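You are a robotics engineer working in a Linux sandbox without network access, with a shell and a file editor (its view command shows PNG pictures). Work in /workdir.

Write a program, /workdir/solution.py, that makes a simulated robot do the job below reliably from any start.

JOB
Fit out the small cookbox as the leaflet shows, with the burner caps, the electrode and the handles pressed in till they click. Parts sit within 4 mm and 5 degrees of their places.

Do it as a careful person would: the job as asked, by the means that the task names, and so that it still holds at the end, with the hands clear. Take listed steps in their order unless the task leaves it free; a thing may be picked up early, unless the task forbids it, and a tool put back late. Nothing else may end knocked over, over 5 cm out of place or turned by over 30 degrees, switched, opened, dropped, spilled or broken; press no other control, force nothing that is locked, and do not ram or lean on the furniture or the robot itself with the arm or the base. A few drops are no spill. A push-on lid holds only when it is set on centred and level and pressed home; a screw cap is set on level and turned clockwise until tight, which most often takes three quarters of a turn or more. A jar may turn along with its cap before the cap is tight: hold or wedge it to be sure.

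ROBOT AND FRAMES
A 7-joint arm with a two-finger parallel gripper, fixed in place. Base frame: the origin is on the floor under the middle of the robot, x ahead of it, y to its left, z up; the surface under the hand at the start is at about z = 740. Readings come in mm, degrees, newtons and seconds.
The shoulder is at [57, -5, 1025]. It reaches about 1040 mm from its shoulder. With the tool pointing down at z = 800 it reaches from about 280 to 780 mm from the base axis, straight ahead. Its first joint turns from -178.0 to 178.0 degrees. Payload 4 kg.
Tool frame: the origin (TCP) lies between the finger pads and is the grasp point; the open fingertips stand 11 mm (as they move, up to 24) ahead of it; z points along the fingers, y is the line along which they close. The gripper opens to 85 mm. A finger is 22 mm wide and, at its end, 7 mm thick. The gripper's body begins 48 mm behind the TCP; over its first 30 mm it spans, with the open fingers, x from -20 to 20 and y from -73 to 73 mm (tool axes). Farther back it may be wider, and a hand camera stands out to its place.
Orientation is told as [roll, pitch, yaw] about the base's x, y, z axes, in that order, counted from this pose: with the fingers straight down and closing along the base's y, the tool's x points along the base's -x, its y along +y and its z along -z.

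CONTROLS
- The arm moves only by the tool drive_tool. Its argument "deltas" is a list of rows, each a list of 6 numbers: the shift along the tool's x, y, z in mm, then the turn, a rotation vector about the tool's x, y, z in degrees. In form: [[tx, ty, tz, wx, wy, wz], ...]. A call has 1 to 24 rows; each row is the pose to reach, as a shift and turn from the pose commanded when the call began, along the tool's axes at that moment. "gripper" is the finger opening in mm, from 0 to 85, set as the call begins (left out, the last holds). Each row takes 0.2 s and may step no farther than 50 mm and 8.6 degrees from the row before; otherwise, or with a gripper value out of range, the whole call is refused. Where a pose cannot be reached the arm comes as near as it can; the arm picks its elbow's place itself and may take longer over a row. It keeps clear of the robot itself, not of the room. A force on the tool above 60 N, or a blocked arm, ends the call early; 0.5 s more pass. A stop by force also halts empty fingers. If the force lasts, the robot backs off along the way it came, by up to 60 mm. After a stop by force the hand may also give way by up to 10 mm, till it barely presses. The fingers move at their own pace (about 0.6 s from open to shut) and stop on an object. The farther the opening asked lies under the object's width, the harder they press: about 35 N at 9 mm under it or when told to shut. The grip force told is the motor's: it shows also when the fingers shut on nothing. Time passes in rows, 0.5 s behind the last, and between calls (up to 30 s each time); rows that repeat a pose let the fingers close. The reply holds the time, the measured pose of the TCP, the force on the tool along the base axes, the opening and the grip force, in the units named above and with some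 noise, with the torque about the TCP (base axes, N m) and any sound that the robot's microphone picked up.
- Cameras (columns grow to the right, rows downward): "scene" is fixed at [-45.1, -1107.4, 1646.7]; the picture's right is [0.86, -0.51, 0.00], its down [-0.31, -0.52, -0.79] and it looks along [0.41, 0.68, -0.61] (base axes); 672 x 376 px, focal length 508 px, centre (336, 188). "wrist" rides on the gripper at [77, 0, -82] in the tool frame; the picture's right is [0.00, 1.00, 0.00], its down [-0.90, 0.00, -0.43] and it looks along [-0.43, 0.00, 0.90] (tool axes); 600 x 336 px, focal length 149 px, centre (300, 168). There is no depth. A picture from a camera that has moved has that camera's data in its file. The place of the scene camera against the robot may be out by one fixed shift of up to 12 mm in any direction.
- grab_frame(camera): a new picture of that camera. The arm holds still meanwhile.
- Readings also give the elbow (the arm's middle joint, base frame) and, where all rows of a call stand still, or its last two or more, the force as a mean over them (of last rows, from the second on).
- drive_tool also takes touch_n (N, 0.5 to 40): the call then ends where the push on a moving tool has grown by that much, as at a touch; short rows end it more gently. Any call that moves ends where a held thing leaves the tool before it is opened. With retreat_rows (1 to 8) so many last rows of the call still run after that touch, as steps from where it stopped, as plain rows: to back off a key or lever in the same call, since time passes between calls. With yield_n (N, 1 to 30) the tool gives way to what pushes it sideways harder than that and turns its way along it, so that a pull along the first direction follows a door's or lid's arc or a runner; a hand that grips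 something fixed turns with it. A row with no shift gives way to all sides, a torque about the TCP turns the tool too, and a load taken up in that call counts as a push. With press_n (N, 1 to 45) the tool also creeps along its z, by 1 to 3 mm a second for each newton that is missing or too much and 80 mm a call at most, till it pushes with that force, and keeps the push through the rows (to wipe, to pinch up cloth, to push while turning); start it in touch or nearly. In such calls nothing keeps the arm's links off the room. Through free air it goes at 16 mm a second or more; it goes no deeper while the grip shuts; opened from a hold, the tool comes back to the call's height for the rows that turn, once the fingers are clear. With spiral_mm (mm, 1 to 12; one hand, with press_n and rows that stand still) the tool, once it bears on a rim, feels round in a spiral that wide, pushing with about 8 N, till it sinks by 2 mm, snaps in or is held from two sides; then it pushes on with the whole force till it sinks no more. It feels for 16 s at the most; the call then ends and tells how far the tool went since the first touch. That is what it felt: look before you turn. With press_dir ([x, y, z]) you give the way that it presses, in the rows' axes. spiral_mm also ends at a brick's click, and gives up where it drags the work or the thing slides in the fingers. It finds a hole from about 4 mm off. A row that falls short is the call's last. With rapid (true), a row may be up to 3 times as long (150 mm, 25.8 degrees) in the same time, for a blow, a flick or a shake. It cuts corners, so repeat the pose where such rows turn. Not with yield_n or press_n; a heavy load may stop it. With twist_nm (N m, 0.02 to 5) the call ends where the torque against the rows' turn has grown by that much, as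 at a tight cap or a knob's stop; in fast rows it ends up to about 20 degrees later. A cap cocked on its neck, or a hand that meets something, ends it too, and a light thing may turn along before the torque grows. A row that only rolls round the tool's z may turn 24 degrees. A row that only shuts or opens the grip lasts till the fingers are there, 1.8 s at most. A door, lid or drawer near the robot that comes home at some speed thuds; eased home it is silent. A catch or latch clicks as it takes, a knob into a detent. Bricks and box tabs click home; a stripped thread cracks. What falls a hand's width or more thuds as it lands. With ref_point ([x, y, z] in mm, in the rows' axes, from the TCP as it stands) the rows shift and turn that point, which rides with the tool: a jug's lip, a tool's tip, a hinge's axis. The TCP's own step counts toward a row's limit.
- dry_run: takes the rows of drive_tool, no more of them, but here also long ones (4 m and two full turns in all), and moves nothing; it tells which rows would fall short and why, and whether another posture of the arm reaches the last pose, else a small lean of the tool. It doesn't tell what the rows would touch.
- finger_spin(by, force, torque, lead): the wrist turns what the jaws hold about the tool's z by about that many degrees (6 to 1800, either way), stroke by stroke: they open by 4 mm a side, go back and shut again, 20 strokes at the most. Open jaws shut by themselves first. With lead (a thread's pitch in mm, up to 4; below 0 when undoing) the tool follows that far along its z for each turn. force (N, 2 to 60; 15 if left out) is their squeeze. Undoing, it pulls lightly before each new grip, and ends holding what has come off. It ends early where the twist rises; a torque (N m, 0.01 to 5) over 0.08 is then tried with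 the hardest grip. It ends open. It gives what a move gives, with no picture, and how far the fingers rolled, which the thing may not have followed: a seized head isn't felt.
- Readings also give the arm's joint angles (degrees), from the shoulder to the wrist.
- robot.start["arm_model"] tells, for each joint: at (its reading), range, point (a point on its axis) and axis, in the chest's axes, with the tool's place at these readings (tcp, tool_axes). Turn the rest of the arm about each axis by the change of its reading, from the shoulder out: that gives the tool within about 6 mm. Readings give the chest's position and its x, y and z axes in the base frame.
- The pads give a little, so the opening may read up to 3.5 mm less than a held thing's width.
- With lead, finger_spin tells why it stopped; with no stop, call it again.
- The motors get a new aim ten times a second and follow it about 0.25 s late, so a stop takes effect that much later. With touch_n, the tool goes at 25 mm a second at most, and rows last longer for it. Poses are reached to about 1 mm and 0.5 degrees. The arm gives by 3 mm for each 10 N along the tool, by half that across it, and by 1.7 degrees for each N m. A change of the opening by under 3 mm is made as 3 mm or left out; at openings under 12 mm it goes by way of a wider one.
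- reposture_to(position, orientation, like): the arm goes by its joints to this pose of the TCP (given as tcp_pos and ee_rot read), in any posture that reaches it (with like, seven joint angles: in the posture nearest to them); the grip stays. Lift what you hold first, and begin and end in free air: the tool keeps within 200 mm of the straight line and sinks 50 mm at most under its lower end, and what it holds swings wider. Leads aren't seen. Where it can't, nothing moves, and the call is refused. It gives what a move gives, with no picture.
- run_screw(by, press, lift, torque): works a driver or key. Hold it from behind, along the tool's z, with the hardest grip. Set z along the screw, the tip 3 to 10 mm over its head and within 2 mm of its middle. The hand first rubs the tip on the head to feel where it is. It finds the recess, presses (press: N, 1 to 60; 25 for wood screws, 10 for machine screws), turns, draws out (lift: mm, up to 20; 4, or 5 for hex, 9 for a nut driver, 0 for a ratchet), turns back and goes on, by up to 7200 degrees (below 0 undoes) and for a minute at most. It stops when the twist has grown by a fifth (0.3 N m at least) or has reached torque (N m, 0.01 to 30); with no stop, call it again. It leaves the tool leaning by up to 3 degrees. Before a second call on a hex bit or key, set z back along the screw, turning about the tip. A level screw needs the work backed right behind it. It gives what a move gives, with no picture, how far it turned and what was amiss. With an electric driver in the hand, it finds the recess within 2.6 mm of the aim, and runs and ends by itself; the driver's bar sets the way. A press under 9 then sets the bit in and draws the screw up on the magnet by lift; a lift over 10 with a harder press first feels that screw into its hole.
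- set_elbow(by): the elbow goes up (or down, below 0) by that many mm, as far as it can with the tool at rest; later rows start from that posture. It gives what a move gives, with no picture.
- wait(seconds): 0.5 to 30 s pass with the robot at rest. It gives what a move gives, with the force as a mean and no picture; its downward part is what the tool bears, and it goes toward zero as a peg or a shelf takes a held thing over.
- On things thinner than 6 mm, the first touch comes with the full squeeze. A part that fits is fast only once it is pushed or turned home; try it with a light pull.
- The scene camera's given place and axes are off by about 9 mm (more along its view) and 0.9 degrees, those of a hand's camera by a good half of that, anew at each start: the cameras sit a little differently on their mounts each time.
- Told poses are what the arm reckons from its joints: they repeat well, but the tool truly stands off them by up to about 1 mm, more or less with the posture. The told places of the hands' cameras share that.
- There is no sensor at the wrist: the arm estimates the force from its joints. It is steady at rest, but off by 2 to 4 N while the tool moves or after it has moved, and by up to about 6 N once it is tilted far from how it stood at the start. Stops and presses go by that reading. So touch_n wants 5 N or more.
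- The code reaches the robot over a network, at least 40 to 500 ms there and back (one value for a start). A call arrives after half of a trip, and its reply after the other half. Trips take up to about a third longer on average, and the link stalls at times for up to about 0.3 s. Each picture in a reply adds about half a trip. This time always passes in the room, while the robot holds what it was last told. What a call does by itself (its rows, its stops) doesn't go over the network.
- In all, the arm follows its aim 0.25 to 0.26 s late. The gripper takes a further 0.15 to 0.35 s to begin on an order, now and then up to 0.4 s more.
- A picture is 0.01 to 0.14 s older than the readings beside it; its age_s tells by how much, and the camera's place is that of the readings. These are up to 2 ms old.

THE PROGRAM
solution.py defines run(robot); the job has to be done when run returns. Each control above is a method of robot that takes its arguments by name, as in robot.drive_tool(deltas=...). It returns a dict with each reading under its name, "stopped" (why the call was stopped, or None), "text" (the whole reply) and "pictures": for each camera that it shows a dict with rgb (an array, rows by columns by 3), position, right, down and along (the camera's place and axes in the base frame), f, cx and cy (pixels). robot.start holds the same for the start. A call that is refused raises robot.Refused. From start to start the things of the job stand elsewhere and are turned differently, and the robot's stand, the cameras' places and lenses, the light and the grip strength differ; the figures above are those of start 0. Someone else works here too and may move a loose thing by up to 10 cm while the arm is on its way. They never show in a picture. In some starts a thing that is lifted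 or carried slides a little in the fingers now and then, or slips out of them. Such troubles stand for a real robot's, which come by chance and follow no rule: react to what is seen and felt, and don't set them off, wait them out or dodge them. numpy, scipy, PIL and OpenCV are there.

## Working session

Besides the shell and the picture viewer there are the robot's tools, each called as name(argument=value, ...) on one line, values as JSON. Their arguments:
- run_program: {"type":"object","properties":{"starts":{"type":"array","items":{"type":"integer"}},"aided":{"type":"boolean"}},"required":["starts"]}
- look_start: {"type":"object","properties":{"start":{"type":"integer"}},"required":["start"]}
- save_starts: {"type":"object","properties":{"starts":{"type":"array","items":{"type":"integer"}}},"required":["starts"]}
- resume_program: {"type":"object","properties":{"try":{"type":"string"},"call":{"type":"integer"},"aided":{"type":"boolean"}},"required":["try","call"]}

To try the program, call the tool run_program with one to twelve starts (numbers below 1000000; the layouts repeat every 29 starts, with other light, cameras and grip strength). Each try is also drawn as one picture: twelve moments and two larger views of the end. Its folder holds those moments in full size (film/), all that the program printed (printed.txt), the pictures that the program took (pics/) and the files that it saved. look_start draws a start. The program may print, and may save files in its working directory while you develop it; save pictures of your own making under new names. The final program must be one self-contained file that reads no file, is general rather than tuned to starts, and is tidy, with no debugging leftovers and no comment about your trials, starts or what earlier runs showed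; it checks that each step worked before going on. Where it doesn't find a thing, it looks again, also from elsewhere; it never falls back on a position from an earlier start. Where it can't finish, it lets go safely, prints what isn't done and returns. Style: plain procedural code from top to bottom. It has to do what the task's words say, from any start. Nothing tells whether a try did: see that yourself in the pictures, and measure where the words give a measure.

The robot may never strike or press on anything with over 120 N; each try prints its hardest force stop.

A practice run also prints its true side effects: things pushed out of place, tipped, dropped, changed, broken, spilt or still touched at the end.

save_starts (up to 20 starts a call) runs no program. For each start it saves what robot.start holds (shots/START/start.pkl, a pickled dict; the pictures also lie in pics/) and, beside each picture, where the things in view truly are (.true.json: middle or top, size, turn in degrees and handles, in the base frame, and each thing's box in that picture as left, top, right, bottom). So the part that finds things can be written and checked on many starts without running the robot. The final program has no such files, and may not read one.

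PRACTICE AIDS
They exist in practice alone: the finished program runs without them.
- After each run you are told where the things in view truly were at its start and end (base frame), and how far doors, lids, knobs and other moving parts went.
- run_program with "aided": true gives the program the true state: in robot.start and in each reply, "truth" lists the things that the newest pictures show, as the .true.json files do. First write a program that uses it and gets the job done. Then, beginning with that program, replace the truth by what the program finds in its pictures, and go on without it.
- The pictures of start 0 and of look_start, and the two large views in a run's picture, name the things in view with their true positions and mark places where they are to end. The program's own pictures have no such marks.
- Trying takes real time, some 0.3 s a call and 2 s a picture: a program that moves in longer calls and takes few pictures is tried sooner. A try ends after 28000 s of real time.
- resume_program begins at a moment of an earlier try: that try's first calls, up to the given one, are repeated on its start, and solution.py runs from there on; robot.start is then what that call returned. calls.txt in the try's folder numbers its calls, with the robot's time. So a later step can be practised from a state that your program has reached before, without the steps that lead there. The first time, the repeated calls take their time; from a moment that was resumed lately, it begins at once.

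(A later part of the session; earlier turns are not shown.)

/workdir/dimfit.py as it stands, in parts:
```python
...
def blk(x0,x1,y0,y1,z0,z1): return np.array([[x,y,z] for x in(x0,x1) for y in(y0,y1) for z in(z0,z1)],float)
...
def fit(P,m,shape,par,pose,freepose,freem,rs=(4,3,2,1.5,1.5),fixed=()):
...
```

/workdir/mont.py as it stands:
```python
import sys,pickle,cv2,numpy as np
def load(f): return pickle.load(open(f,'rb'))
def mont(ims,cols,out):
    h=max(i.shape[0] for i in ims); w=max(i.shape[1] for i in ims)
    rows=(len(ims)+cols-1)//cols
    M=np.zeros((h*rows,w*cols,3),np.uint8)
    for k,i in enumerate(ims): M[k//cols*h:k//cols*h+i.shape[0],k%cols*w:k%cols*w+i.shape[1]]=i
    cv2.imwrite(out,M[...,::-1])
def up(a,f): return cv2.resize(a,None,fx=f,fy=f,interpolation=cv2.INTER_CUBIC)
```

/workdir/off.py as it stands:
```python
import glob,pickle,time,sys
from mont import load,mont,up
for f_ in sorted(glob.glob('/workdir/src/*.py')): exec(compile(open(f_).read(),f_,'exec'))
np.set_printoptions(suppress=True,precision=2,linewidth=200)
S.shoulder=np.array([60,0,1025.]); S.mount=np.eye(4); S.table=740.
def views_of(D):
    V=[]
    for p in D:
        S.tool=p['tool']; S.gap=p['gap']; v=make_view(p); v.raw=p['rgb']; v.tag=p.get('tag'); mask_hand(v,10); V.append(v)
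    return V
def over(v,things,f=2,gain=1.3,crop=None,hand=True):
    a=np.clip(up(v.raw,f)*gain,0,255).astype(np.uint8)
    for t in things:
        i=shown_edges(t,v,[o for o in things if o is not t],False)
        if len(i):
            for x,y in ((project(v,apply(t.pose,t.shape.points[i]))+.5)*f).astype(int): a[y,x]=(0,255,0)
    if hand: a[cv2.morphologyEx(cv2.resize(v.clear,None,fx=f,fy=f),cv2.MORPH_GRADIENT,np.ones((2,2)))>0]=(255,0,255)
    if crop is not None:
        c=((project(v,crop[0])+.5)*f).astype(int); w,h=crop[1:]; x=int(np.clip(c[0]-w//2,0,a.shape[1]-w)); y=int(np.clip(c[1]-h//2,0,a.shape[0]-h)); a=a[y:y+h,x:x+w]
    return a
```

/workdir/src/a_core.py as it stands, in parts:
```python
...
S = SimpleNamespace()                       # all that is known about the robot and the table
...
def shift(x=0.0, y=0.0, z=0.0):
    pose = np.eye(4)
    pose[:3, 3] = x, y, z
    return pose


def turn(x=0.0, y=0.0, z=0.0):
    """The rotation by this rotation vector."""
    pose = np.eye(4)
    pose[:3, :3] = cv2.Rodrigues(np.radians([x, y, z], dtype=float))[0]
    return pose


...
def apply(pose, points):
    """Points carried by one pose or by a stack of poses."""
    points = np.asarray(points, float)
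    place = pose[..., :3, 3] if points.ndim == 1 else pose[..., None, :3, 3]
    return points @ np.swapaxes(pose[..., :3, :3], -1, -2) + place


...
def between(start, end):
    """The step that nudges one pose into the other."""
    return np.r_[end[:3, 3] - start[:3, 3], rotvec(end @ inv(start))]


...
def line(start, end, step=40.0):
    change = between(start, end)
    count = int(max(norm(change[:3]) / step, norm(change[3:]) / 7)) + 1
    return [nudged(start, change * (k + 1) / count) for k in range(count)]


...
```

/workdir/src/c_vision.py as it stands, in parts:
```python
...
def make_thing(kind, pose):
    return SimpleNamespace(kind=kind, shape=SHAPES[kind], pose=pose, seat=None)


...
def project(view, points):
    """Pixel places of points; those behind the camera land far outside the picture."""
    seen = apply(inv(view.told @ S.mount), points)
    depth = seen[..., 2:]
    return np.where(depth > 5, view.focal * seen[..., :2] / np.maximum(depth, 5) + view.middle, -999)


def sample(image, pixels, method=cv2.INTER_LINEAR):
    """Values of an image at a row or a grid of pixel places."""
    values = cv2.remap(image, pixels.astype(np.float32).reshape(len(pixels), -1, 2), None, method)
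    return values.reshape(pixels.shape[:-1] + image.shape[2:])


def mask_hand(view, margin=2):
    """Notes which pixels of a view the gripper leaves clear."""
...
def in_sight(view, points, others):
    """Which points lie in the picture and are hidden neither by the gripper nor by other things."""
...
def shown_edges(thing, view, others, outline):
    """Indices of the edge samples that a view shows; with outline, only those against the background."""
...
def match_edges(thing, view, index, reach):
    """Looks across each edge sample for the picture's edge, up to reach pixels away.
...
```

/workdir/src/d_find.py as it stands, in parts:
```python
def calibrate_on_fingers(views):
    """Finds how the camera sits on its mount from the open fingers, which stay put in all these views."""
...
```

run_program(starts=[13,14,15,17,19,20,22,23,24,25,26,27], aided=true)

```text
start 13: the program ran to its end; ended at 55 s after 37 calls; force stops 0; side effects: none; picture: runs/012_start13/film.png
truly, at the start (base frame, mm): short burner middle [472.0, -92.0, 759.0], turned 135.0 degrees; small grate middle [55.0, -581.0, 745.0], turned -45.0 degrees; short burner middle [510.0, -130.0, 759.0], turned 135.0 degrees; small grate middle [222.0, -775.0, 745.0], turned 111.0 degrees; short heat tent middle [560.0, -183.0, 752.0], turned -55.0 degrees; short heat tent middle [661.0, -252.0, 752.0], turned -45.0 degrees; short heat tent middle [737.0, -320.0, 752.0], turned -28.0 degrees; crossover tube middle [367.0, -305.0, 747.0], turned -127.0 degrees; burner cap middle [294.0, -319.0, 749.0], turned -140.0 degrees; burner cap middle [7.0, -493.0, 749.0], turned 115.0 degrees; carry handle middle [293.0, -267.0, 763.0], turned -45.0 degrees; carry handle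 middle [216.0, -440.0, 750.0], turned 83.0 degrees; spark electrode middle [155.0, -479.0, 760.0], turned 26.0 degrees; small cookbox middle [396.0, -479.0, 786.0], turned -135.0 degrees
truly, at the end (base frame, mm): short burner middle [472.0, -92.0, 759.0], turned 135.0 degrees; small grate middle [55.0, -581.0, 745.0], turned -45.0 degrees; short burner middle [510.0, -130.0, 759.0], turned 135.0 degrees; small grate middle [222.0, -775.0, 745.0], turned 111.0 degrees; short heat tent middle [560.0, -183.0, 752.0], turned -55.0 degrees; short heat tent middle [661.0, -252.0, 752.0], turned -45.0 degrees; short heat tent middle [737.0, -320.0, 752.0], turned -28.0 degrees; crossover tube middle [367.0, -305.0, 747.0], turned -127.0 degrees; burner cap middle [294.0, -319.0, 749.0], turned -140.0 degrees; burner cap middle [7.0, -493.0, 749.0], turned 115.0 degrees; carry handle middle [293.0, -267.0, 763.0], turned -45.0 degrees; carry handle middle [216.0, -440.0, 750.0], turned 83.0 degrees; spark electrode middle [155.0, -479.0, 760.0], turned 26.0 degrees; small cookbox middle [396.0, -479.0, 786.0], turned -135.0 degrees

start 14: the program ran to its end; ended at 58 s after 36 calls; force stops 0; side effects: none; picture: runs/012_start14/film.png
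truly, at the start (base frame, mm): short burner middle [298.0, 323.0, 759.0], turned 1.0 degrees; small grate middle [351.0, -285.0, 745.0], turned 7.0 degrees; short burner middle [353.0, 369.0, 759.0], turned 180.0 degrees; small grate middle [521.0, -290.0, 745.0], turned 2.0 degrees; short heat tent middle [441.0, 465.0, 752.0], turned 6.0 degrees; short heat tent middle [526.0, 383.0, 752.0], turned 1.0 degrees; short heat tent middle [653.0, 456.0, 752.0], turned -166.0 degrees; crossover tube middle [368.0, 127.0, 747.0], turned -109.0 degrees; burner cap middle [364.0, -7.0, 749.0], turned 130.0 degrees; burner cap middle [428.0, 294.0, 749.0], turned -33.0 degrees; carry handle middle [253.0, 114.0, 757.0], turned 175.0 degrees; carry handle middle [296.0, -40.0, 763.0], turned 0.0 degrees; spark electrode middle [553.0, 248.0, 760.0], turned -10.0 degrees; small cookbox middle [519.0, 41.0, 786.0], turned -90.0 degrees
truly, at the end (base frame, mm): short burner middle [298.0, 323.0, 759.0], turned 1.0 degrees; small grate middle [351.0, -285.0, 745.0], turned 7.0 degrees; short burner middle [353.0, 369.0, 759.0], turned 180.0 degrees; small grate middle [521.0, -290.0, 745.0], turned 2.0 degrees; short heat tent middle [441.0, 465.0, 752.0], turned 6.0 degrees; short heat tent middle [526.0, 383.0, 752.0], turned 1.0 degrees; short heat tent middle [653.0, 456.0, 752.0], turned -166.0 degrees; crossover tube middle [368.0, 127.0, 747.0], turned -109.0 degrees; burner cap middle [364.0, -7.0, 749.0], turned 130.0 degrees; burner cap middle [428.0, 294.0, 749.0], turned -33.0 degrees; carry handle middle [253.0, 114.0, 757.0], turned 175.0 degrees; carry handle middle [296.0, -40.0, 763.0], turned 0.0 degrees; small cookbox middle [519.0, 41.0, 786.0],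 turned -90.0 degrees

start 15: the program ran to its end; ended at 58 s after 36 calls; force stops 0; side effects: none; picture: runs/012_start15/film.png
truly, at the start (base frame, mm): short burner middle [92.0, 401.0, 759.0], turned -135.0 degrees; small grate middle [681.0, -113.0, 745.0], turned 39.0 degrees; short burner middle [49.0, 535.0, 752.0], turned 49.0 degrees; small grate middle [816.0, 156.0, 745.0], turned 43.0 degrees; short heat tent middle [205.0, 499.0, 752.0], turned 44.0 degrees; short heat tent middle [277.0, 540.0, 752.0], turned 48.0 degrees; short heat tent middle [375.0, 647.0, 752.0], turned 135.0 degrees; crossover tube middle [213.0, 338.0, 747.0], turned -162.0 degrees; burner cap middle [331.0, 266.0, 749.0], turned -24.0 degrees; burner cap middle [599.0, 67.0, 749.0], turned 131.0 degrees; carry handle middle [258.0, 179.0, 757.0], turned -139.0 degrees; carry handle middle [357.0, 210.0, 759.0], turned 112.0 degrees; spark electrode middle [411.0, 157.0, 760.0], turned -161.0 degrees; small cookbox middle [479.0, 325.0, 786.0], turned -45.0 degrees
truly, at the end (base frame, mm): short burner middle [92.0, 401.0, 759.0], turned -135.0 degrees; small grate middle [681.0, -113.0, 745.0], turned 39.0 degrees; short burner middle [49.0, 535.0, 752.0], turned 49.0 degrees; small grate middle [816.0, 156.0, 745.0], turned 43.0 degrees; short heat tent middle [205.0, 499.0, 752.0], turned 44.0 degrees; short heat tent middle [277.0, 540.0, 752.0], turned 48.0 degrees; short heat tent middle [375.0, 647.0, 752.0], turned 135.0 degrees; crossover tube middle [213.0, 338.0, 747.0], turned -162.0 degrees; burner cap middle [331.0, 266.0, 749.0], turned -24.0 degrees; burner cap middle [599.0, 67.0, 749.0], turned 131.0 degrees; carry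 handle middle [258.0, 179.0, 757.0], turned -139.0 degrees; carry handle middle [357.0, 210.0, 759.0], turned 112.0 degrees; spark electrode middle [411.0, 157.0, 760.0], turned -161.0 degrees; small cookbox middle [479.0, 325.0, 786.0], turned -45.0 degrees

start 17: the program ran to its end; ended at 52 s after 36 calls; force stops 0; side effects: none; picture: runs/012_start17/film.png
truly, at the start (base frame, mm): short burner middle [472.0, -92.0, 759.0], turned 135.0 degrees; small grate middle [40.0, -594.0, 745.0], turned -41.0 degrees; short burner middle [510.0, -130.0, 759.0], turned 135.0 degrees; small grate middle [189.0, -795.0, 745.0], turned -140.0 degrees; short heat tent middle [653.0, -197.0, 752.0], turned -46.0 degrees; short heat tent middle [579.0, -345.0, 752.0], turned 51.0 degrees; short heat tent middle [770.0, -290.0, 752.0], turned 163.0 degrees; crossover tube middle [308.0, -327.0, 747.0], turned -135.0 degrees; burner cap middle [214.0, -619.0, 749.0], turned -26.0 degrees; burner cap middle [384.0, -300.0, 749.0], turned 149.0 degrees; carry handle middle [293.0, -267.0, 763.0], turned -45.0 degrees; carry handle middle [448.0, -230.0, 757.0], turned -143.0 degrees; spark electrode middle [351.0, -150.0, 760.0], turned 91.0 degrees
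truly, at the end (base frame, mm): short burner middle [472.0, -92.0, 759.0], turned 135.0 degrees; small grate middle [40.0, -594.0, 745.0], turned -41.0 degrees; short burner middle [510.0, -130.0, 759.0], turned 135.0 degrees; small grate middle [189.0, -795.0, 745.0], turned -140.0 degrees; short heat tent middle [653.0, -197.0, 752.0], turned -46.0 degrees; short heat tent middle [579.0, -345.0, 752.0], turned 51.0 degrees; short heat tent middle [770.0, -290.0, 752.0], turned 163.0 degrees; crossover tube middle [308.0, -327.0, 747.0], turned -135.0 degrees; burner cap middle [214.0, -619.0, 749.0], turned -26.0 degrees; burner cap middle [384.0, -300.0, 749.0], turned 149.0 degrees; carry handle middle [293.0, -267.0, 763.0], turned -45.0 degrees; carry handle middle [448.0, -230.0, 757.0], turned -143.0 degrees; spark electrode middle [351.0, -150.0, 760.0], turned 91.0 degrees; small cookbox middle [396.0, -479.0, 786.0], turned -135.0 degrees

start 19: the program ran to its end; ended at 65 s after 36 calls; force stops 0; side effects: none; picture: runs/012_start19/film.png
truly, at the start (base frame, mm): short burner middle [22.0, 472.0, 759.0], turned -135.0 degrees; small grate middle [560.0, 16.0, 745.0], turned 21.0 degrees; short burner middle [60.0, 510.0, 759.0], turned -135.0 degrees; small grate middle [773.0, 264.0, 745.0], turned 153.0 degrees; short heat tent middle [132.0, 555.0, 752.0], turned 36.0 degrees; short heat tent middle [166.0, 640.0, 752.0], turned 41.0 degrees; short heat tent middle [296.0, 725.0, 752.0], turned -96.0 degrees; crossover tube middle [109.0, 400.0, 747.0], turned -126.0 degrees; burner cap middle [197.0, 395.0, 749.0], turned 105.0 degrees; burner cap middle [370.0, 224.0, 749.0], turned -43.0 degrees; carry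 handle middle [196.0, 293.0, 763.0], turned 45.0 degrees; carry handle middle [245.0, 172.0, 750.0], turned -132.0 degrees; spark electrode middle [317.0, 277.0, 760.0], turned -140.0 degrees; small cookbox middle [409.0, 396.0, 786.0], turned -45.0 degrees
truly, at the end (base frame, mm): short burner middle [22.0, 472.0, 759.0], turned -135.0 degrees; small grate middle [560.0, 16.0, 745.0], turned 21.0 degrees; short burner middle [60.0, 510.0, 759.0], turned -135.0 degrees; small grate middle [773.0, 264.0, 745.0], turned 153.0 degrees; short heat tent middle [132.0, 555.0, 752.0], turned 36.0 degrees; short heat tent middle [166.0, 640.0, 752.0], turned 41.0 degrees; short heat tent middle [296.0, 725.0, 752.0], turned -96.0 degrees; crossover tube middle [109.0, 400.0, 747.0], turned -126.0 degrees; burner cap middle [197.0, 395.0, 749.0], turned 105.0 degrees; burner cap middle [370.0, 224.0, 749.0], turned -43.0 degrees; carry handle middle [196.0, 293.0, 763.0], turned 45.0 degrees; carry handle middle [245.0, 172.0, 750.0], turned -132.0 degrees; spark electrode middle [317.0, 277.0, 760.0], turned -140.0 degrees; small cookbox middle [409.0, 396.0, 786.0], turned -45.0 degrees

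start 20: the program ran to its end; ended at 61 s after 37 calls; force stops 0; side effects: none; picture: runs/012_start20/film.png
truly, at the start (base frame, mm): short burner middle [399.0, 319.0, 759.0], turned 180.0 degrees; small grate middle [457.0, -309.0, 745.0], turned 172.0 degrees; short burner middle [453.0, 319.0, 759.0], turned 180.0 degrees; small grate middle [683.0, -338.0, 745.0], turned -83.0 degrees; short heat tent middle [521.0, 329.0, 752.0], turned 2.0 degrees; short heat tent middle [631.0, 331.0, 752.0], turned -20.0 degrees; short heat tent middle [822.0, 389.0, 752.0], turned -164.0 degrees; crossover tube middle [486.0, 71.0, 747.0], turned -89.0 degrees; burner cap middle [467.0, 194.0, 749.0], turned 55.0 degrees; burner cap middle [775.0, -189.0, 749.0], turned 23.0 degrees; carry handle middle [445.0, -153.0, 760.0], turned 78.0 degrees; carry handle middle [473.0, -48.0, 757.0], turned 167.0 degrees; spark electrode middle [429.0, 207.0, 760.0], turned -165.0 degrees; small cookbox middle [619.0, -9.0, 786.0], turned -90.0 degrees
truly, at the end (base frame, mm): short burner middle [399.0, 319.0, 759.0], turned 180.0 degrees; small grate middle [457.0, -309.0, 745.0], turned 172.0 degrees; short burner middle [453.0, 319.0, 759.0], turned 180.0 degrees; small grate middle [683.0, -338.0, 745.0], turned -83.0 degrees; short heat tent middle [521.0, 329.0, 752.0], turned 2.0 degrees; short heat tent middle [631.0, 331.0, 752.0], turned -20.0 degrees; short heat tent middle [822.0, 389.0, 752.0], turned -164.0 degrees; crossover tube middle [486.0, 71.0, 747.0], turned -89.0 degrees; burner cap middle [467.0, 194.0, 749.0], turned 55.0 degrees; carry handle middle [445.0, -153.0, 760.0], turned 78.0 degrees; carry handle middle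 [473.0, -48.0, 757.0], turned 167.0 degrees; spark electrode middle [429.0, 207.0, 760.0], turned -165.0 degrees; small cookbox middle [619.0, -9.0, 786.0], turned -90.0 degrees

start 22: the program ran to its end; ended at 55 s after 37 calls; force stops 0; side effects: none; picture: runs/012_start22/film.png
truly, at the start (base frame, mm): short burner middle [349.0, 369.0, 759.0], turned 180.0 degrees; small grate middle [440.0, -285.0, 745.0], turned -178.0 degrees; short burner middle [403.0, 369.0, 759.0], turned 180.0 degrees; small grate middle [646.0, -305.0, 745.0], turned -28.0 degrees; short heat tent middle [577.0, 375.0, 752.0], turned -28.0 degrees; short heat tent middle [403.0, 171.0, 752.0], turned 180.0 degrees; short heat tent middle [771.0, 405.0, 752.0], turned -7.0 degrees; burner cap middle [402.0, 30.0, 749.0], turned -48.0 degrees; burner cap middle [433.0, -144.0, 749.0], turned -28.0 degrees; carry handle middle [346.0, 119.0, 763.0], turned 0.0 degrees; carry handle middle [346.0, -40.0, 763.0], turned 0.0 degrees; spark electrode middle [403.0, -53.0, 760.0], turned 76.0 degrees; small cookbox middle [569.0, 41.0, 786.0], turned -90.0 degrees
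truly, at the end (base frame, mm): short burner middle [349.0, 369.0, 759.0], turned 180.0 degrees; small grate middle [440.0, -285.0, 745.0], turned -178.0 degrees; short burner middle [403.0, 369.0, 759.0], turned 180.0 degrees; small grate middle [646.0, -305.0, 745.0], turned -28.0 degrees; short heat tent middle [577.0, 375.0, 752.0], turned -28.0 degrees; short heat tent middle [403.0, 171.0, 752.0], turned 180.0 degrees; short heat tent middle [771.0, 405.0, 752.0], turned -7.0 degrees; burner cap middle [402.0, 30.0, 749.0], turned -48.0 degrees; burner cap middle [433.0, -144.0, 749.0], turned -28.0 degrees; carry handle middle [346.0, 119.0, 763.0], turned 0.0 degrees; carry handle middle [346.0, -40.0, 763.0], turned 0.0 degrees; spark electrode middle [403.0, -53.0, 760.0], turned 76.0 degrees; small cookbox middle [569.0, 41.0, 786.0], turned -90.0 degrees

start 23: the program ran to its end; ended at 64 s after 36 calls; force stops 0; side effects: none; picture: runs/012_start23/film.png
truly, at the start (base frame, mm): short burner middle [349.0, 369.0, 759.0], turned 180.0 degrees; small grate middle [395.0, -360.0, 745.0], turned 10.0 degrees; short burner middle [403.0, 369.0, 759.0], turned 180.0 degrees; small grate middle [582.0, -326.0, 745.0], turned -170.0 degrees; short heat tent middle [462.0, 364.0, 752.0], turned 2.0 degrees; short heat tent middle [559.0, 372.0, 752.0], turned 7.0 degrees; short heat tent middle [707.0, 392.0, 752.0], turned 38.0 degrees; crossover tube middle [418.0, 95.0, 747.0], turned -92.0 degrees; burner cap middle [452.0, -187.0, 749.0], turned -120.0 degrees; carry handle middle [416.0, -29.0, 757.0], turned 163.0 degrees; carry handle middle [345.0, -163.0, 750.0], turned 56.0 degrees; spark electrode middle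 [306.0, 290.0, 760.0], turned -135.0 degrees; small cookbox middle [569.0, 41.0, 786.0], turned -90.0 degrees
truly, at the end (base frame, mm): short burner middle [349.0, 369.0, 759.0], turned 180.0 degrees; small grate middle [395.0, -360.0, 745.0], turned 10.0 degrees; short burner middle [403.0, 369.0, 759.0], turned 180.0 degrees; small grate middle [582.0, -326.0, 745.0], turned -170.0 degrees; short heat tent middle [462.0, 364.0, 752.0], turned 2.0 degrees; short heat tent middle [559.0, 372.0, 752.0], turned 7.0 degrees; short heat tent middle [707.0, 392.0, 752.0], turned 38.0 degrees; crossover tube middle [418.0, 95.0, 747.0], turned -92.0 degrees; burner cap middle [400.0, 208.0, 749.0], turned -41.0 degrees; burner cap middle [452.0, -187.0, 749.0], turned -120.0 degrees; carry handle middle [416.0, -29.0, 757.0], turned 163.0 degrees; carry handle middle [345.0, -163.0, 750.0], turned 56.0 degrees; spark electrode middle [306.0, 290.0, 760.0], turned -135.0 degrees; small cookbox middle [569.0, 41.0, 786.0], turned -90.0 degrees

start 24: the program ran to its end; ended at 62 s after 36 calls; force stops 0; side effects: none; picture: runs/012_start24/film.png
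truly, at the start (base frame, mm): short burner middle [163.0, 401.0, 759.0], turned -135.0 degrees; small grate middle [689.0, -86.0, 745.0], turned 42.0 degrees; short burner middle [201.0, 440.0, 759.0], turned -135.0 degrees; small grate middle [814.0, 153.0, 745.0], turned 32.0 degrees; short heat tent middle [278.0, 472.0, 752.0], turned -148.0 degrees; short heat tent middle [335.0, 536.0, 752.0], turned 43.0 degrees; short heat tent middle [394.0, 672.0, 752.0], turned -140.0 degrees; crossover tube middle [358.0, 299.0, 747.0], turned -43.0 degrees; burner cap middle [235.0, 321.0, 749.0], turned -122.0 degrees; burner cap middle [579.0, 17.0, 749.0], turned -23.0 degrees; carry handle middle [450.0, 188.0, 757.0], turned 20.0 degrees; carry handle middle [450.0, 110.0, 763.0], turned 45.0 degrees; spark electrode middle [277.0, 342.0, 760.0], turned 11.0 degrees; small cookbox middle [550.0, 325.0, 786.0], turned -45.0 degrees
truly, at the end (base frame, mm): short burner middle [163.0, 401.0, 759.0], turned -135.0 degrees; small grate middle [689.0, -86.0, 745.0], turned 42.0 degrees; short burner middle [201.0, 440.0, 759.0], turned -135.0 degrees; small grate middle [814.0, 153.0, 745.0], turned 32.0 degrees; short heat tent middle [278.0, 472.0, 752.0], turned -148.0 degrees; short heat tent middle [335.0, 536.0, 752.0], turned 43.0 degrees; short heat tent middle [394.0, 672.0, 752.0], turned -140.0 degrees; crossover tube middle [358.0, 299.0, 747.0], turned -43.0 degrees; burner cap middle [235.0, 321.0, 749.0], turned -122.0 degrees; burner cap middle [579.0, 17.0, 749.0], turned -23.0 degrees; carry handle middle [450.0, 188.0, 757.0], turned 20.0 degrees; carry handle middle [450.0, 110.0, 763.0], turned 45.0 degrees; spark electrode middle [277.0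, 342.0, 760.0], turned 11.0 degrees; small cookbox middle [550.0, 325.0, 786.0], turned -45.0 degrees

start 25: the program ran to its end; ended at 52 s after 36 calls; force stops 0; side effects: none; picture: runs/012_start25/film.png
truly, at the start (base frame, mm): short burner middle [385.0, 549.0, 751.0], turned 25.0 degrees; small grate middle [451.0, -225.0, 745.0], turned 1.0 degrees; short burner middle [353.0, 332.0, 750.0], turned 176.0 degrees; small grate middle [668.0, -231.0, 745.0], turned 180.0 degrees; short heat tent middle [542.0, 441.0, 752.0], turned 2.0 degrees; short heat tent middle [622.0, 441.0, 752.0], turned 0.0 degrees; short heat tent middle [764.0, 383.0, 752.0], turned -86.0 degrees; crossover tube middle [468.0, 161.0, 747.0], turned 73.0 degrees; burner cap middle [454.0, 310.0, 749.0], turned -101.0 degrees; burner cap middle [406.0, 280.0, 749.0], turned -6.0 degrees; carry handle middle [396.0, 169.0, 763.0], turned 0.0 degrees; carry handle middle [396.0, 10.0, 763.0], turned 0.0 degrees; spark electrode middle [433.0, 432.0, 764.0], turned -49.0 degrees
truly, at the end (base frame, mm): short burner middle [385.0, 549.0, 751.0], turned 25.0 degrees; small grate middle [451.0, -225.0, 745.0], turned 1.0 degrees; short burner middle [353.0, 332.0, 750.0], turned 176.0 degrees; small grate middle [668.0, -231.0, 745.0], turned 180.0 degrees; short heat tent middle [542.0, 441.0, 752.0], turned 2.0 degrees; short heat tent middle [622.0, 441.0, 752.0], turned 0.0 degrees; short heat tent middle [764.0, 383.0, 752.0], turned -86.0 degrees; crossover tube middle [468.0, 161.0, 747.0], turned 73.0 degrees; burner cap middle [454.0, 310.0, 749.0], turned -101.0 degrees; burner cap middle [406.0, 280.0, 749.0], turned -6.0 degrees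; carry handle middle [396.0, 169.0, 763.0], turned 0.0 degrees; carry handle middle [396.0, 10.0, 763.0], turned 0.0 degrees; spark electrode middle [433.0, 432.0, 764.0], turned -49.0 degrees; small cookbox middle [619.0, 91.0, 786.0], turned -90.0 degrees

start 26: the program ran to its end; ended at 66 s after 37 calls; force stops 0; side effects: none; picture: runs/012_start26/film.png
truly, at the start (base frame, mm): short burner middle [408.0, 346.0, 750.0], turned -6.0 degrees; small grate middle [495.0, -439.0, 745.0], turned -173.0 degrees; short burner middle [503.0, 269.0, 759.0], turned 180.0 degrees; small grate middle [756.0, -421.0, 745.0], turned 36.0 degrees; short heat tent middle [570.0, 272.0, 752.0], turned -3.0 degrees; short heat tent middle [733.0, 256.0, 752.0], turned -1.0 degrees; short heat tent middle [867.0, 339.0, 752.0], turned -9.0 degrees; crossover tube middle [506.0, 69.0, 747.0], turned -60.0 degrees; burner cap middle [642.0, -272.0, 749.0], turned 60.0 degrees; burner cap middle [498.0, -28.0, 749.0], turned 16.0 degrees; carry handle middle [446.0, 19.0, 763.0], turned 0.0 degrees; carry handle middle [494.0, -233.0, 759.0], turned -134.0 degrees; spark electrode middle [492.0, 159.0, 760.0], turned -8.0 degrees
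truly, at the end (base frame, mm): short burner middle [408.0, 346.0, 750.0], turned -6.0 degrees; small grate middle [495.0, -439.0, 745.0], turned -173.0 degrees; short burner middle [503.0, 269.0, 759.0], turned 180.0 degrees; small grate middle [756.0, -421.0, 745.0], turned 36.0 degrees; short heat tent middle [570.0, 272.0, 752.0], turned -3.0 degrees; short heat tent middle [733.0, 256.0, 752.0], turned -1.0 degrees; short heat tent middle [867.0, 339.0, 752.0], turned -9.0 degrees; crossover tube middle [506.0, 69.0, 747.0], turned -60.0 degrees; burner cap middle [642.0, -272.0, 749.0], turned 60.0 degrees; burner cap middle [498.0, -28.0, 749.0], turned 16.0 degrees; carry handle middle [446.0, 19.0, 763.0], turned 0.0 degrees; carry handle middle [494.0, -233.0, 759.0], turned -134.0 degrees; spark electrode middle [492.0, 159.0, 760.0], turned -8.0 degrees; small cookbox middle [669.0, -59.0, 786.0], turned -90.0 degrees

start 27: the program ran to its end; ended at 51 s after 36 calls; force stops 0; side effects: none; picture: runs/012_start27/film.png
truly, at the start (base frame, mm): short burner middle [267.0, 542.0, 750.0], turned 180.0 degrees; small grate middle [348.0, -174.0, 745.0], turned -2.0 degrees; short burner middle [353.0, 469.0, 759.0], turned 180.0 degrees; small grate middle [604.0, -226.0, 745.0], turned 94.0 degrees; short heat tent middle [419.0, 474.0, 752.0], turned -9.0 degrees; short heat tent middle [520.0, 515.0, 752.0], turned -10.0 degrees; short heat tent middle [637.0, 505.0, 752.0], turned 7.0 degrees; crossover tube middle [372.0, 203.0, 747.0], turned 78.0 degrees; burner cap middle [341.0, 103.0, 749.0], turned -137.0 degrees; burner cap middle [378.0, 26.0, 749.0], turned 123.0 degrees; carry handle middle [296.0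, 219.0, 763.0], turned 0.0 degrees; carry handle middle [312.0, -30.0, 757.0], turned 97.0 degrees; spark electrode middle [366.0, 327.0, 760.0], turned -112.0 degrees; small cookbox middle [519.0, 141.0, 786.0], turned -90.0 degrees; cookbox leaflet middle [751.0, 105.0, 873.0], turned -91.0 degrees
truly, at the end (base frame, mm): short burner middle [267.0, 542.0, 750.0], turned 180.0 degrees; small grate middle [348.0, -174.0, 745.0], turned -2.0 degrees; short burner middle [353.0, 469.0, 759.0], turned 180.0 degrees; small grate middle [604.0, -226.0, 745.0], turned 94.0 degrees; short heat tent middle [419.0, 474.0, 752.0], turned -9.0 degrees; short heat tent middle [520.0, 515.0, 752.0], turned -10.0 degrees; short heat tent middle [637.0, 505.0, 752.0], turned 7.0 degrees; crossover tube middle [372.0, 203.0, 747.0], turned 78.0 degrees; burner cap middle [341.0, 103.0, 749.0], turned -137.0 degrees; burner cap middle [378.0, 26.0, 749.0], turned 123.0 degrees; carry handle middle [296.0, 219.0, 763.0], turned 0.0 degrees; carry handle middle [312.0, -30.0, 757.0], turned 97.0 degrees; spark electrode middle [366.0, 327.0, 760.0], turned -112.0 degrees; small cookbox middle [519.0, 141.0, 786.0], turned -90.0 degrees
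```

```bash
cd /workdir && cat >> off.py <<'EOF'
RUNS={int(f.split('start')[1].split('/')[0]):f for f in sorted(glob.glob('/workdir/runs/01[12]_start*/views.pkl'))}
RUNS=dict(sorted(RUNS.items()))
BOX=[b for _,b in load('/workdir/boxes.pkl')]
KN={'short burner':'burner','burner cap':'cap','crossover tube':'tube','spark electrode':'electrode','short heat tent':'tent','small grate':'grate','carry handle':'handle','small cookbox':'box'}
def truths(D):
    T={}
    for p in D:
        for t in p['truth']:
            if t['name'] in KN and not any(k[0]==t['name'] and norm(np.subtract(k[1],t['centre']))<4 for k in T): T[t['name'],tuple(t['centre'])]=dict(t,kind=KN[t['name']])
    return list(T.values())
def ready(s):
    D=load(RUNS[s]); S.mount,S.table_colour,B,S.camera=load('/workdir/cal.pkl')[s]; V=views_of(D)
    for v in V: mask_hand(v)
    S.box=make_thing('box',B); S.things=[S.box]; S.table=B[2,3]
    return V,truths(D)
EOF
cat > t1.py <<'EOF'
from off import *
C={}
for s,f in RUNS.items():
    D=load(f); S.mount=np.eye(4); V=views_of(D); B=BOX[s]
    pts=apply(B,[(x,y,0) for x in range(-200,100,10) for y in range(-450,450,10) if abs(y)>200])
    box=make_thing('box',B@shift(8,-7,0)@turn(z=3)); t=time.time()
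    S.table_colour=np.percentile(np.concatenate([sample(v.rgb,project(v,pts))[in_sight(v,pts,[box])] for v in V[:9]]),65,axis=0)
    a=calibrate_on_fingers(V[:9]); m0=between(np.eye(4),S.mount)
    for v in V: mask_hand(v)
    b=fit(box,V[3:9],(20,20,3,.001,.001,5),(12,8,5)); z0=box.pose[2,3]-740
    c=fit(box,V[3:9],(20,20,3,.001,.001,5),(4,3,3,2,2,1.5,1.5),trust=.3)
    print(s,np.array([a,b,c]),'%.1f'%z0,between(B,box.pose)[[0,1,2,5]],m0,between(np.eye(4),S.mount),'%.1f'%(time.time()-t))
    C[s]=(S.mount,S.table_colour,box.pose,S.camera)
pickle.dump(C,open('cal.pkl','wb')); print(S.camera)
EOF
python t1.py
```

```text
0 [0.73 0.44 0.25] -6.7 [ 0.72 -0.43 -6.7   0.18] [-2.03 -1.13 -4.02 -0.23 -0.24  0.32] [-2.35 -1.   -4.06 -0.16 -0.09  0.3 ] 1.3
1 [0.68 0.4  0.22] -6.4 [ 1.34  0.7  -7.35  0.07] [ 1.88 -0.85 -7.85 -0.22 -0.15 -0.01] [ 1.61 -1.69 -7.53 -0.69 -0.03 -0.02] 1.3
2 [0.72 0.56 0.29] -3.7 [ 2.38 -1.37 -3.43 -0.  ] [-0.52 -2.94 -6.46 -0.55  0.12 -0.07] [-0.44 -3.01 -6.45 -0.59  0.09 -0.04] 1.2
3 [0.75 0.42 0.32] -4.2 [ 1.3  -2.08 -2.39  0.13] [ 0.72 -1.27  5.92  0.3  -0.13 -0.21] [ 0.69 -0.98  5.79  0.49 -0.11 -0.21] 1.2
4 [0.59 0.33 0.2 ] -5.5 [ 1.5  -2.59 -3.41 -0.22] [ 1.65  0.2  -1.77 -0.25  0.27  0.27] [ 1.33  0.66 -1.99  0.02  0.43  0.27] 1.3
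5 [0.59 0.48 0.2 ] -6.6 [ 0.44  0.46 -6.28 -0.31] [ 5.78 -0.07 11.82 -0.06 -0.19 -0.09] [ 5.39 -0.13 11.8  -0.1  -0.   -0.16] 1.2
6 [0.72 0.38 0.28] -5.4 [ 1.45 -0.33 -5.98 -0.14] [-0.1  -6.69  2.17  0.41 -0.24  0.57] [-0.1  -6.49  2.07  0.54 -0.23  0.58] 1.4
7 [0.45 0.41 0.26] -8.4 [ 0.84 -3.32 -8.13 -0.05] [ 0.06  2.05 -4.13  0.28 -0.08  0.05] [ 0.01  1.64 -4.05  0.04 -0.08  0.01] 1.4
8 [0.43 0.54 0.27] 0.8 [-0.92  0.12  1.84 -0.08] [2.62 2.23 8.23 0.05 0.05 0.1 ] [ 3.12  2.78  8.    0.42 -0.1   0.29] 1.2
9 [0.75 0.48 0.28] -6.5 [ 0.76  0.29 -6.32 -0.01] [ 1.18  1.38 -2.68 -0.31  0.08 -0.09] [ 1.28  1.1  -2.57 -0.49  0.03 -0.07] 1.4
10 [0.74 0.45 0.28] -6.7 [ 0.05  0.37 -6.38  0.08] [ 0.16  3.   -3.48  0.32  0.01  0.07] [ 0.6   2.91 -3.47  0.27 -0.2   0.09] 1.3
11 [0.69 0.5  0.23] -6.0 [ 0.13  0.59 -6.41 -0.17] [ 1.45  5.58  8.52 -0.4   0.46  0.18] [ 1.38  5.35  8.6  -0.55  0.51  0.2 ] 1.1
13 [0.69 0.5  0.23] -6.1 [-0.13  0.02 -6.43  0.01] [ 4.87  4.67  4.83 -0.13  0.36 -0.22] [ 4.45  4.71  4.76 -0.1   0.56 -0.29] 1.3
14 [0.69 0.5  0.25] -3.5 [ 1.64 -2.01 -3.17 -0.01] [ 3.06  1.3  -4.39 -0.25  0.11 -0.31] [ 2.77  1.47 -4.5  -0.15  0.25 -0.33] 1.3
15 [0.75 0.35 0.33] -4.1 [ 1.06  1.25 -1.92  0.16] [-2.89  1.56 -5.55  0.29  0.1  -0.41] [-2.9   1.52 -5.54  0.27  0.11 -0.4 ] 1.3
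17 [0.7  0.47 0.3 ] -4.3 [ 2.62 -0.41 -3.35  0.02] [-0.74 -1.78 -2.74 -0.01 -0.14 -0.36] [-0.67 -1.17 -3.    0.36 -0.19 -0.38] 1.3
19 [0.73 0.57 0.31] -3.5 [ 1.62  0.48 -3.17 -0.01] [-5.98 -0.59 -4.66 -0.35  0.12 -0.1 ] [-5.85 -0.42 -4.74 -0.25  0.06 -0.08] 1.3
20 [0.68 0.39 0.28] -4.9 [ 0.28 -2.24 -3.68 -0.07] [-2.37  2.41  8.29 -0.45 -0.08 -0.22] [-2.06  2.28  8.34 -0.54 -0.22 -0.17] 1.1
22 [0.73 0.34 0.3 ] -5.0 [-0.91 -2.7  -3.51  0.07] [-5.21 -0.49  2.73  0.36  0.19  0.15] [-5.1  -0.37  2.66  0.44  0.15  0.18] 1.2
23 [0.7  0.47 0.23] -6.3 [ 0.14  1.1  -6.41 -0.11] [-0.52 -7.37 -3.34 -0.24  0.28 -0.41] [-0.32 -7.28 -3.38 -0.19  0.19 -0.39] 1.3
24 [0.73 0.38 0.29] -5.5 [-0.91  2.29 -3.6   0.1 ] [-0.2   1.65 -2.75  0.06 -0.22  0.12] [-0.22  1.9  -2.84  0.21 -0.21  0.12] 1.3
25 [0.36 0.26 0.18] -1.4 [ 6.41 -9.6  -1.96 -0.32] [ 3.94  5.97  0.23 -0.09 -0.1   0.24] [3.41 6.16 0.07 0.   0.2  0.29] 1.3
26 [0.71 0.47 0.24] -6.4 [ 0.83  0.9  -5.99  0.04] [-3.58 -0.39  0.22 -0.26 -0.08 -0.23] [-3.64 -0.35  0.21 -0.24 -0.06 -0.24] 1.3
27 [0.71 0.49 0.29] -3.7 [ 1.24 -1.69 -3.13 -0.14] [ 1.96  0.76 -1.78 -0.42 -0.06  0.14] [ 2.05  1.07 -1.91 -0.23 -0.1   0.17] 1.3
[[ -0.    -0.9   -0.43  76.77]
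 [  1.    -0.    -0.    -0.11]
 [ -0.    -0.43   0.9  -81.2 ]
 [  0.     0.     0.     1.  ]]
```

```bash
cd /workdir && cat > t2.py <<'EOF'
from off import *
ims=[]
for s,k in((0,3),(7,5)):
    V,T=ready(s); S.box.pose=BOX[s]; v=V[k]; f=4
    a=np.clip(up(v.raw,f)*1.4,0,255).astype(np.uint8)
    i=shown_edges(S.box,v,[],True); m=match_edges(S.box,v,i,5); print(np.histogram(m.offsets,np.arange(-5.5,6))[0])
    u=project(v,m.points); w=project(v,m.points+m.rates/norm(m.rates,axis=1,keepdims=True)**2*m.offsets[:,None])
    for p,q in zip(((u+.5)*f).astype(int),((w+.5)*f).astype(int)): cv2.line(a,p,q,(255,0,0)); cv2.circle(a,p,1,(0,255,0),-1)
    ims.append(a[:800,650:1750])
mont(ims,2,'v/a.png')
EOF
python t2.py
```

```text
[  2   3  12  38 134  64  27   8  15   0   5]
[17  3 48 81  8 13 13 20  4 16 10]
```

View /workdir/v/a.png

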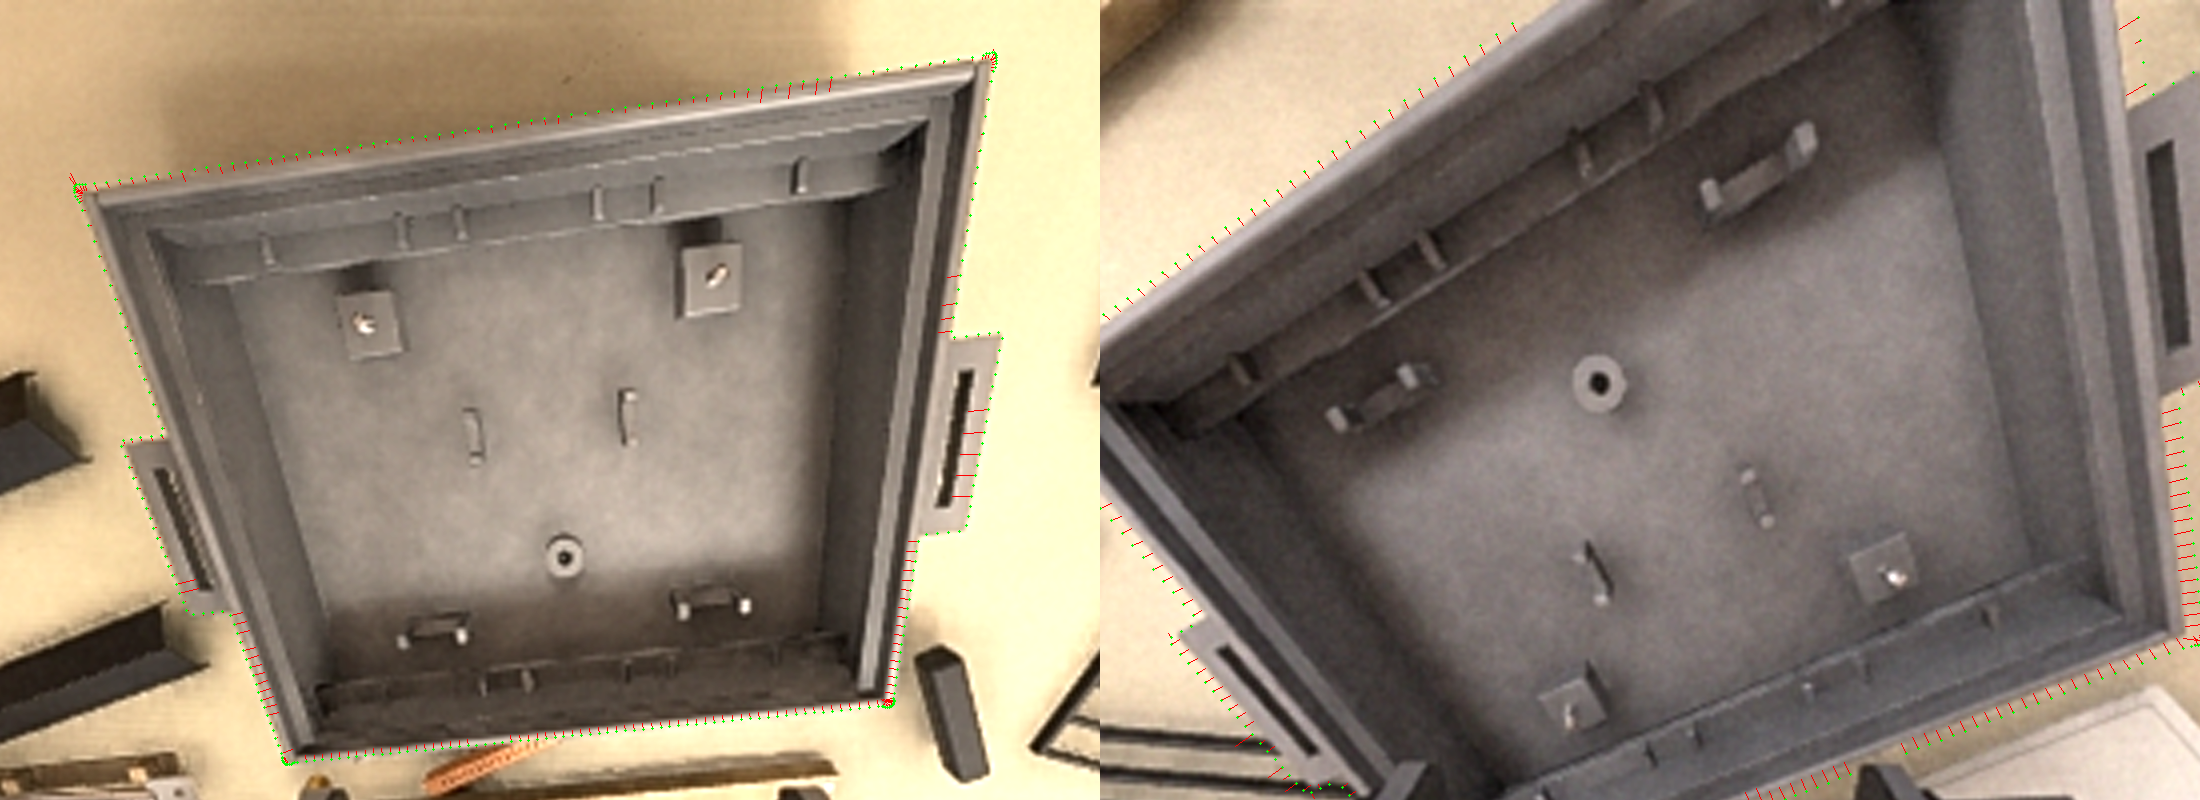

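```bash
cd /workdir && cat > t4.py <<'EOF'
import off
from off import RUNS,truths,between,BOX
import dimfit
from dimfit import *
np.set_printoptions(suppress=True,precision=2,linewidth=200)
C=load('cal.pkl')
def grate(q): return [blk(s*102.5,s*98,-66.5,66.5,-5,5) for s in(1,-1)]+[blk(-98,98,k*25.6-q['b'],k*25.6+q['b'],-5,5) for k in np.arange(-2.5,3)],[]
for s in (0,1,2,5,7,8,9,25):
    D=load(RUNS[s]); g=min([t for t in truths(D) if t['kind']=='grate'],key=lambda t:np.hypot(*t['centre'][:2]))
    m=np.r_[between(np.eye(4),C[s][0]),0,0]; print(s,g['centre'],m)
    fit(D,m,grate,dict(b=2.5),[*g['centre'],0,0,g['yaw']+90],[3,3,1e-5,1e-5,1e-5,1],[3,3,3,1,1,1,3,3],rs=(4,4,3,3,2,2,1.5,1.5))
EOF
python t4.py
```

```text
0 [436.0, -461.0, 745.0] [-2.35 -1.   -4.06 -0.16 -0.09  0.3   0.    0.  ]
b=2.1(0.0)
pose [ 435.49 -461.41  745.      0.      0.     67.81] m [-1.45 -0.8  -5.89  0.02 -0.24  0.48  0.61 -0.  ] med 0.27
1 [562.0, -24.0, 745.0] [ 1.61 -1.69 -7.53 -0.69 -0.03 -0.02  0.    0.  ]
b=-0.1(0.0)
pose [561.14 -26.98 745.     0.     0.   134.97] m [  2.35  -1.76 -11.17  -0.78  -0.13   0.06  -0.07   0.28] med 0.278
2 [325.0, -176.0, 745.0] [-0.44 -3.01 -6.45 -0.59  0.09 -0.04  0.    0.  ]
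b=0.0(0.0)
pose [ 325.15 -177.8   745.      0.      0.     91.84] m [ -1.94  -5.01 -14.26  -0.98   0.25  -0.15   1.65  -0.03] med 0.386
5 [535.0, -386.0, 745.0] [ 5.39 -0.13 11.8  -0.1  -0.   -0.16  0.    0.  ]
b=1.9(0.0)
pose [ 535.59 -386.36  745.      0.      0.     93.68] m [ 4.89  0.23  9.73  0.11  0.18 -0.48  0.42  0.06] med 0.256
7 [511.0, -299.0, 745.0] [ 0.01  1.64 -4.05  0.04 -0.08  0.01  0.    0.  ]
b=2.2(0.0)
pose [ 510.03 -300.36  745.      0.      0.     89.74] m [ 0.69  3.82 -8.98 -0.01 -0.16 -0.02  0.11  0.02] med 0.239
8 [485.0, -465.0, 745.0] [ 3.12  2.78  8.    0.42 -0.1   0.29  0.    0.  ]
b=5.4(0.0)
pose [ 486.7  -465.39  745.      0.      0.    127.85] m [ 3.01 -0.66  7.36 -0.27 -0.16  0.38  0.66  0.23] med 0.463
9 [464.0, -263.0, 745.0] [ 1.28  1.1  -2.57 -0.49  0.03 -0.07  0.    0.  ]
b=2.3(0.0)
pose [ 464.28 -263.33  745.      0.      0.    265.26] m [ 1.    1.23 -3.78 -0.39  0.12 -0.13  0.22 -0.04] med 0.203
25 [451.0, -225.0, 745.0] [3.41 6.16 0.07 0.   0.2  0.29 0.   0.  ]
b=2.0(0.0)
pose [ 450.1  -225.27  745.      0.      0.     91.31] m [ 2.26  9.76 -7.46  0.07  0.45  0.17 -0.03  0.02] med 0.233
```

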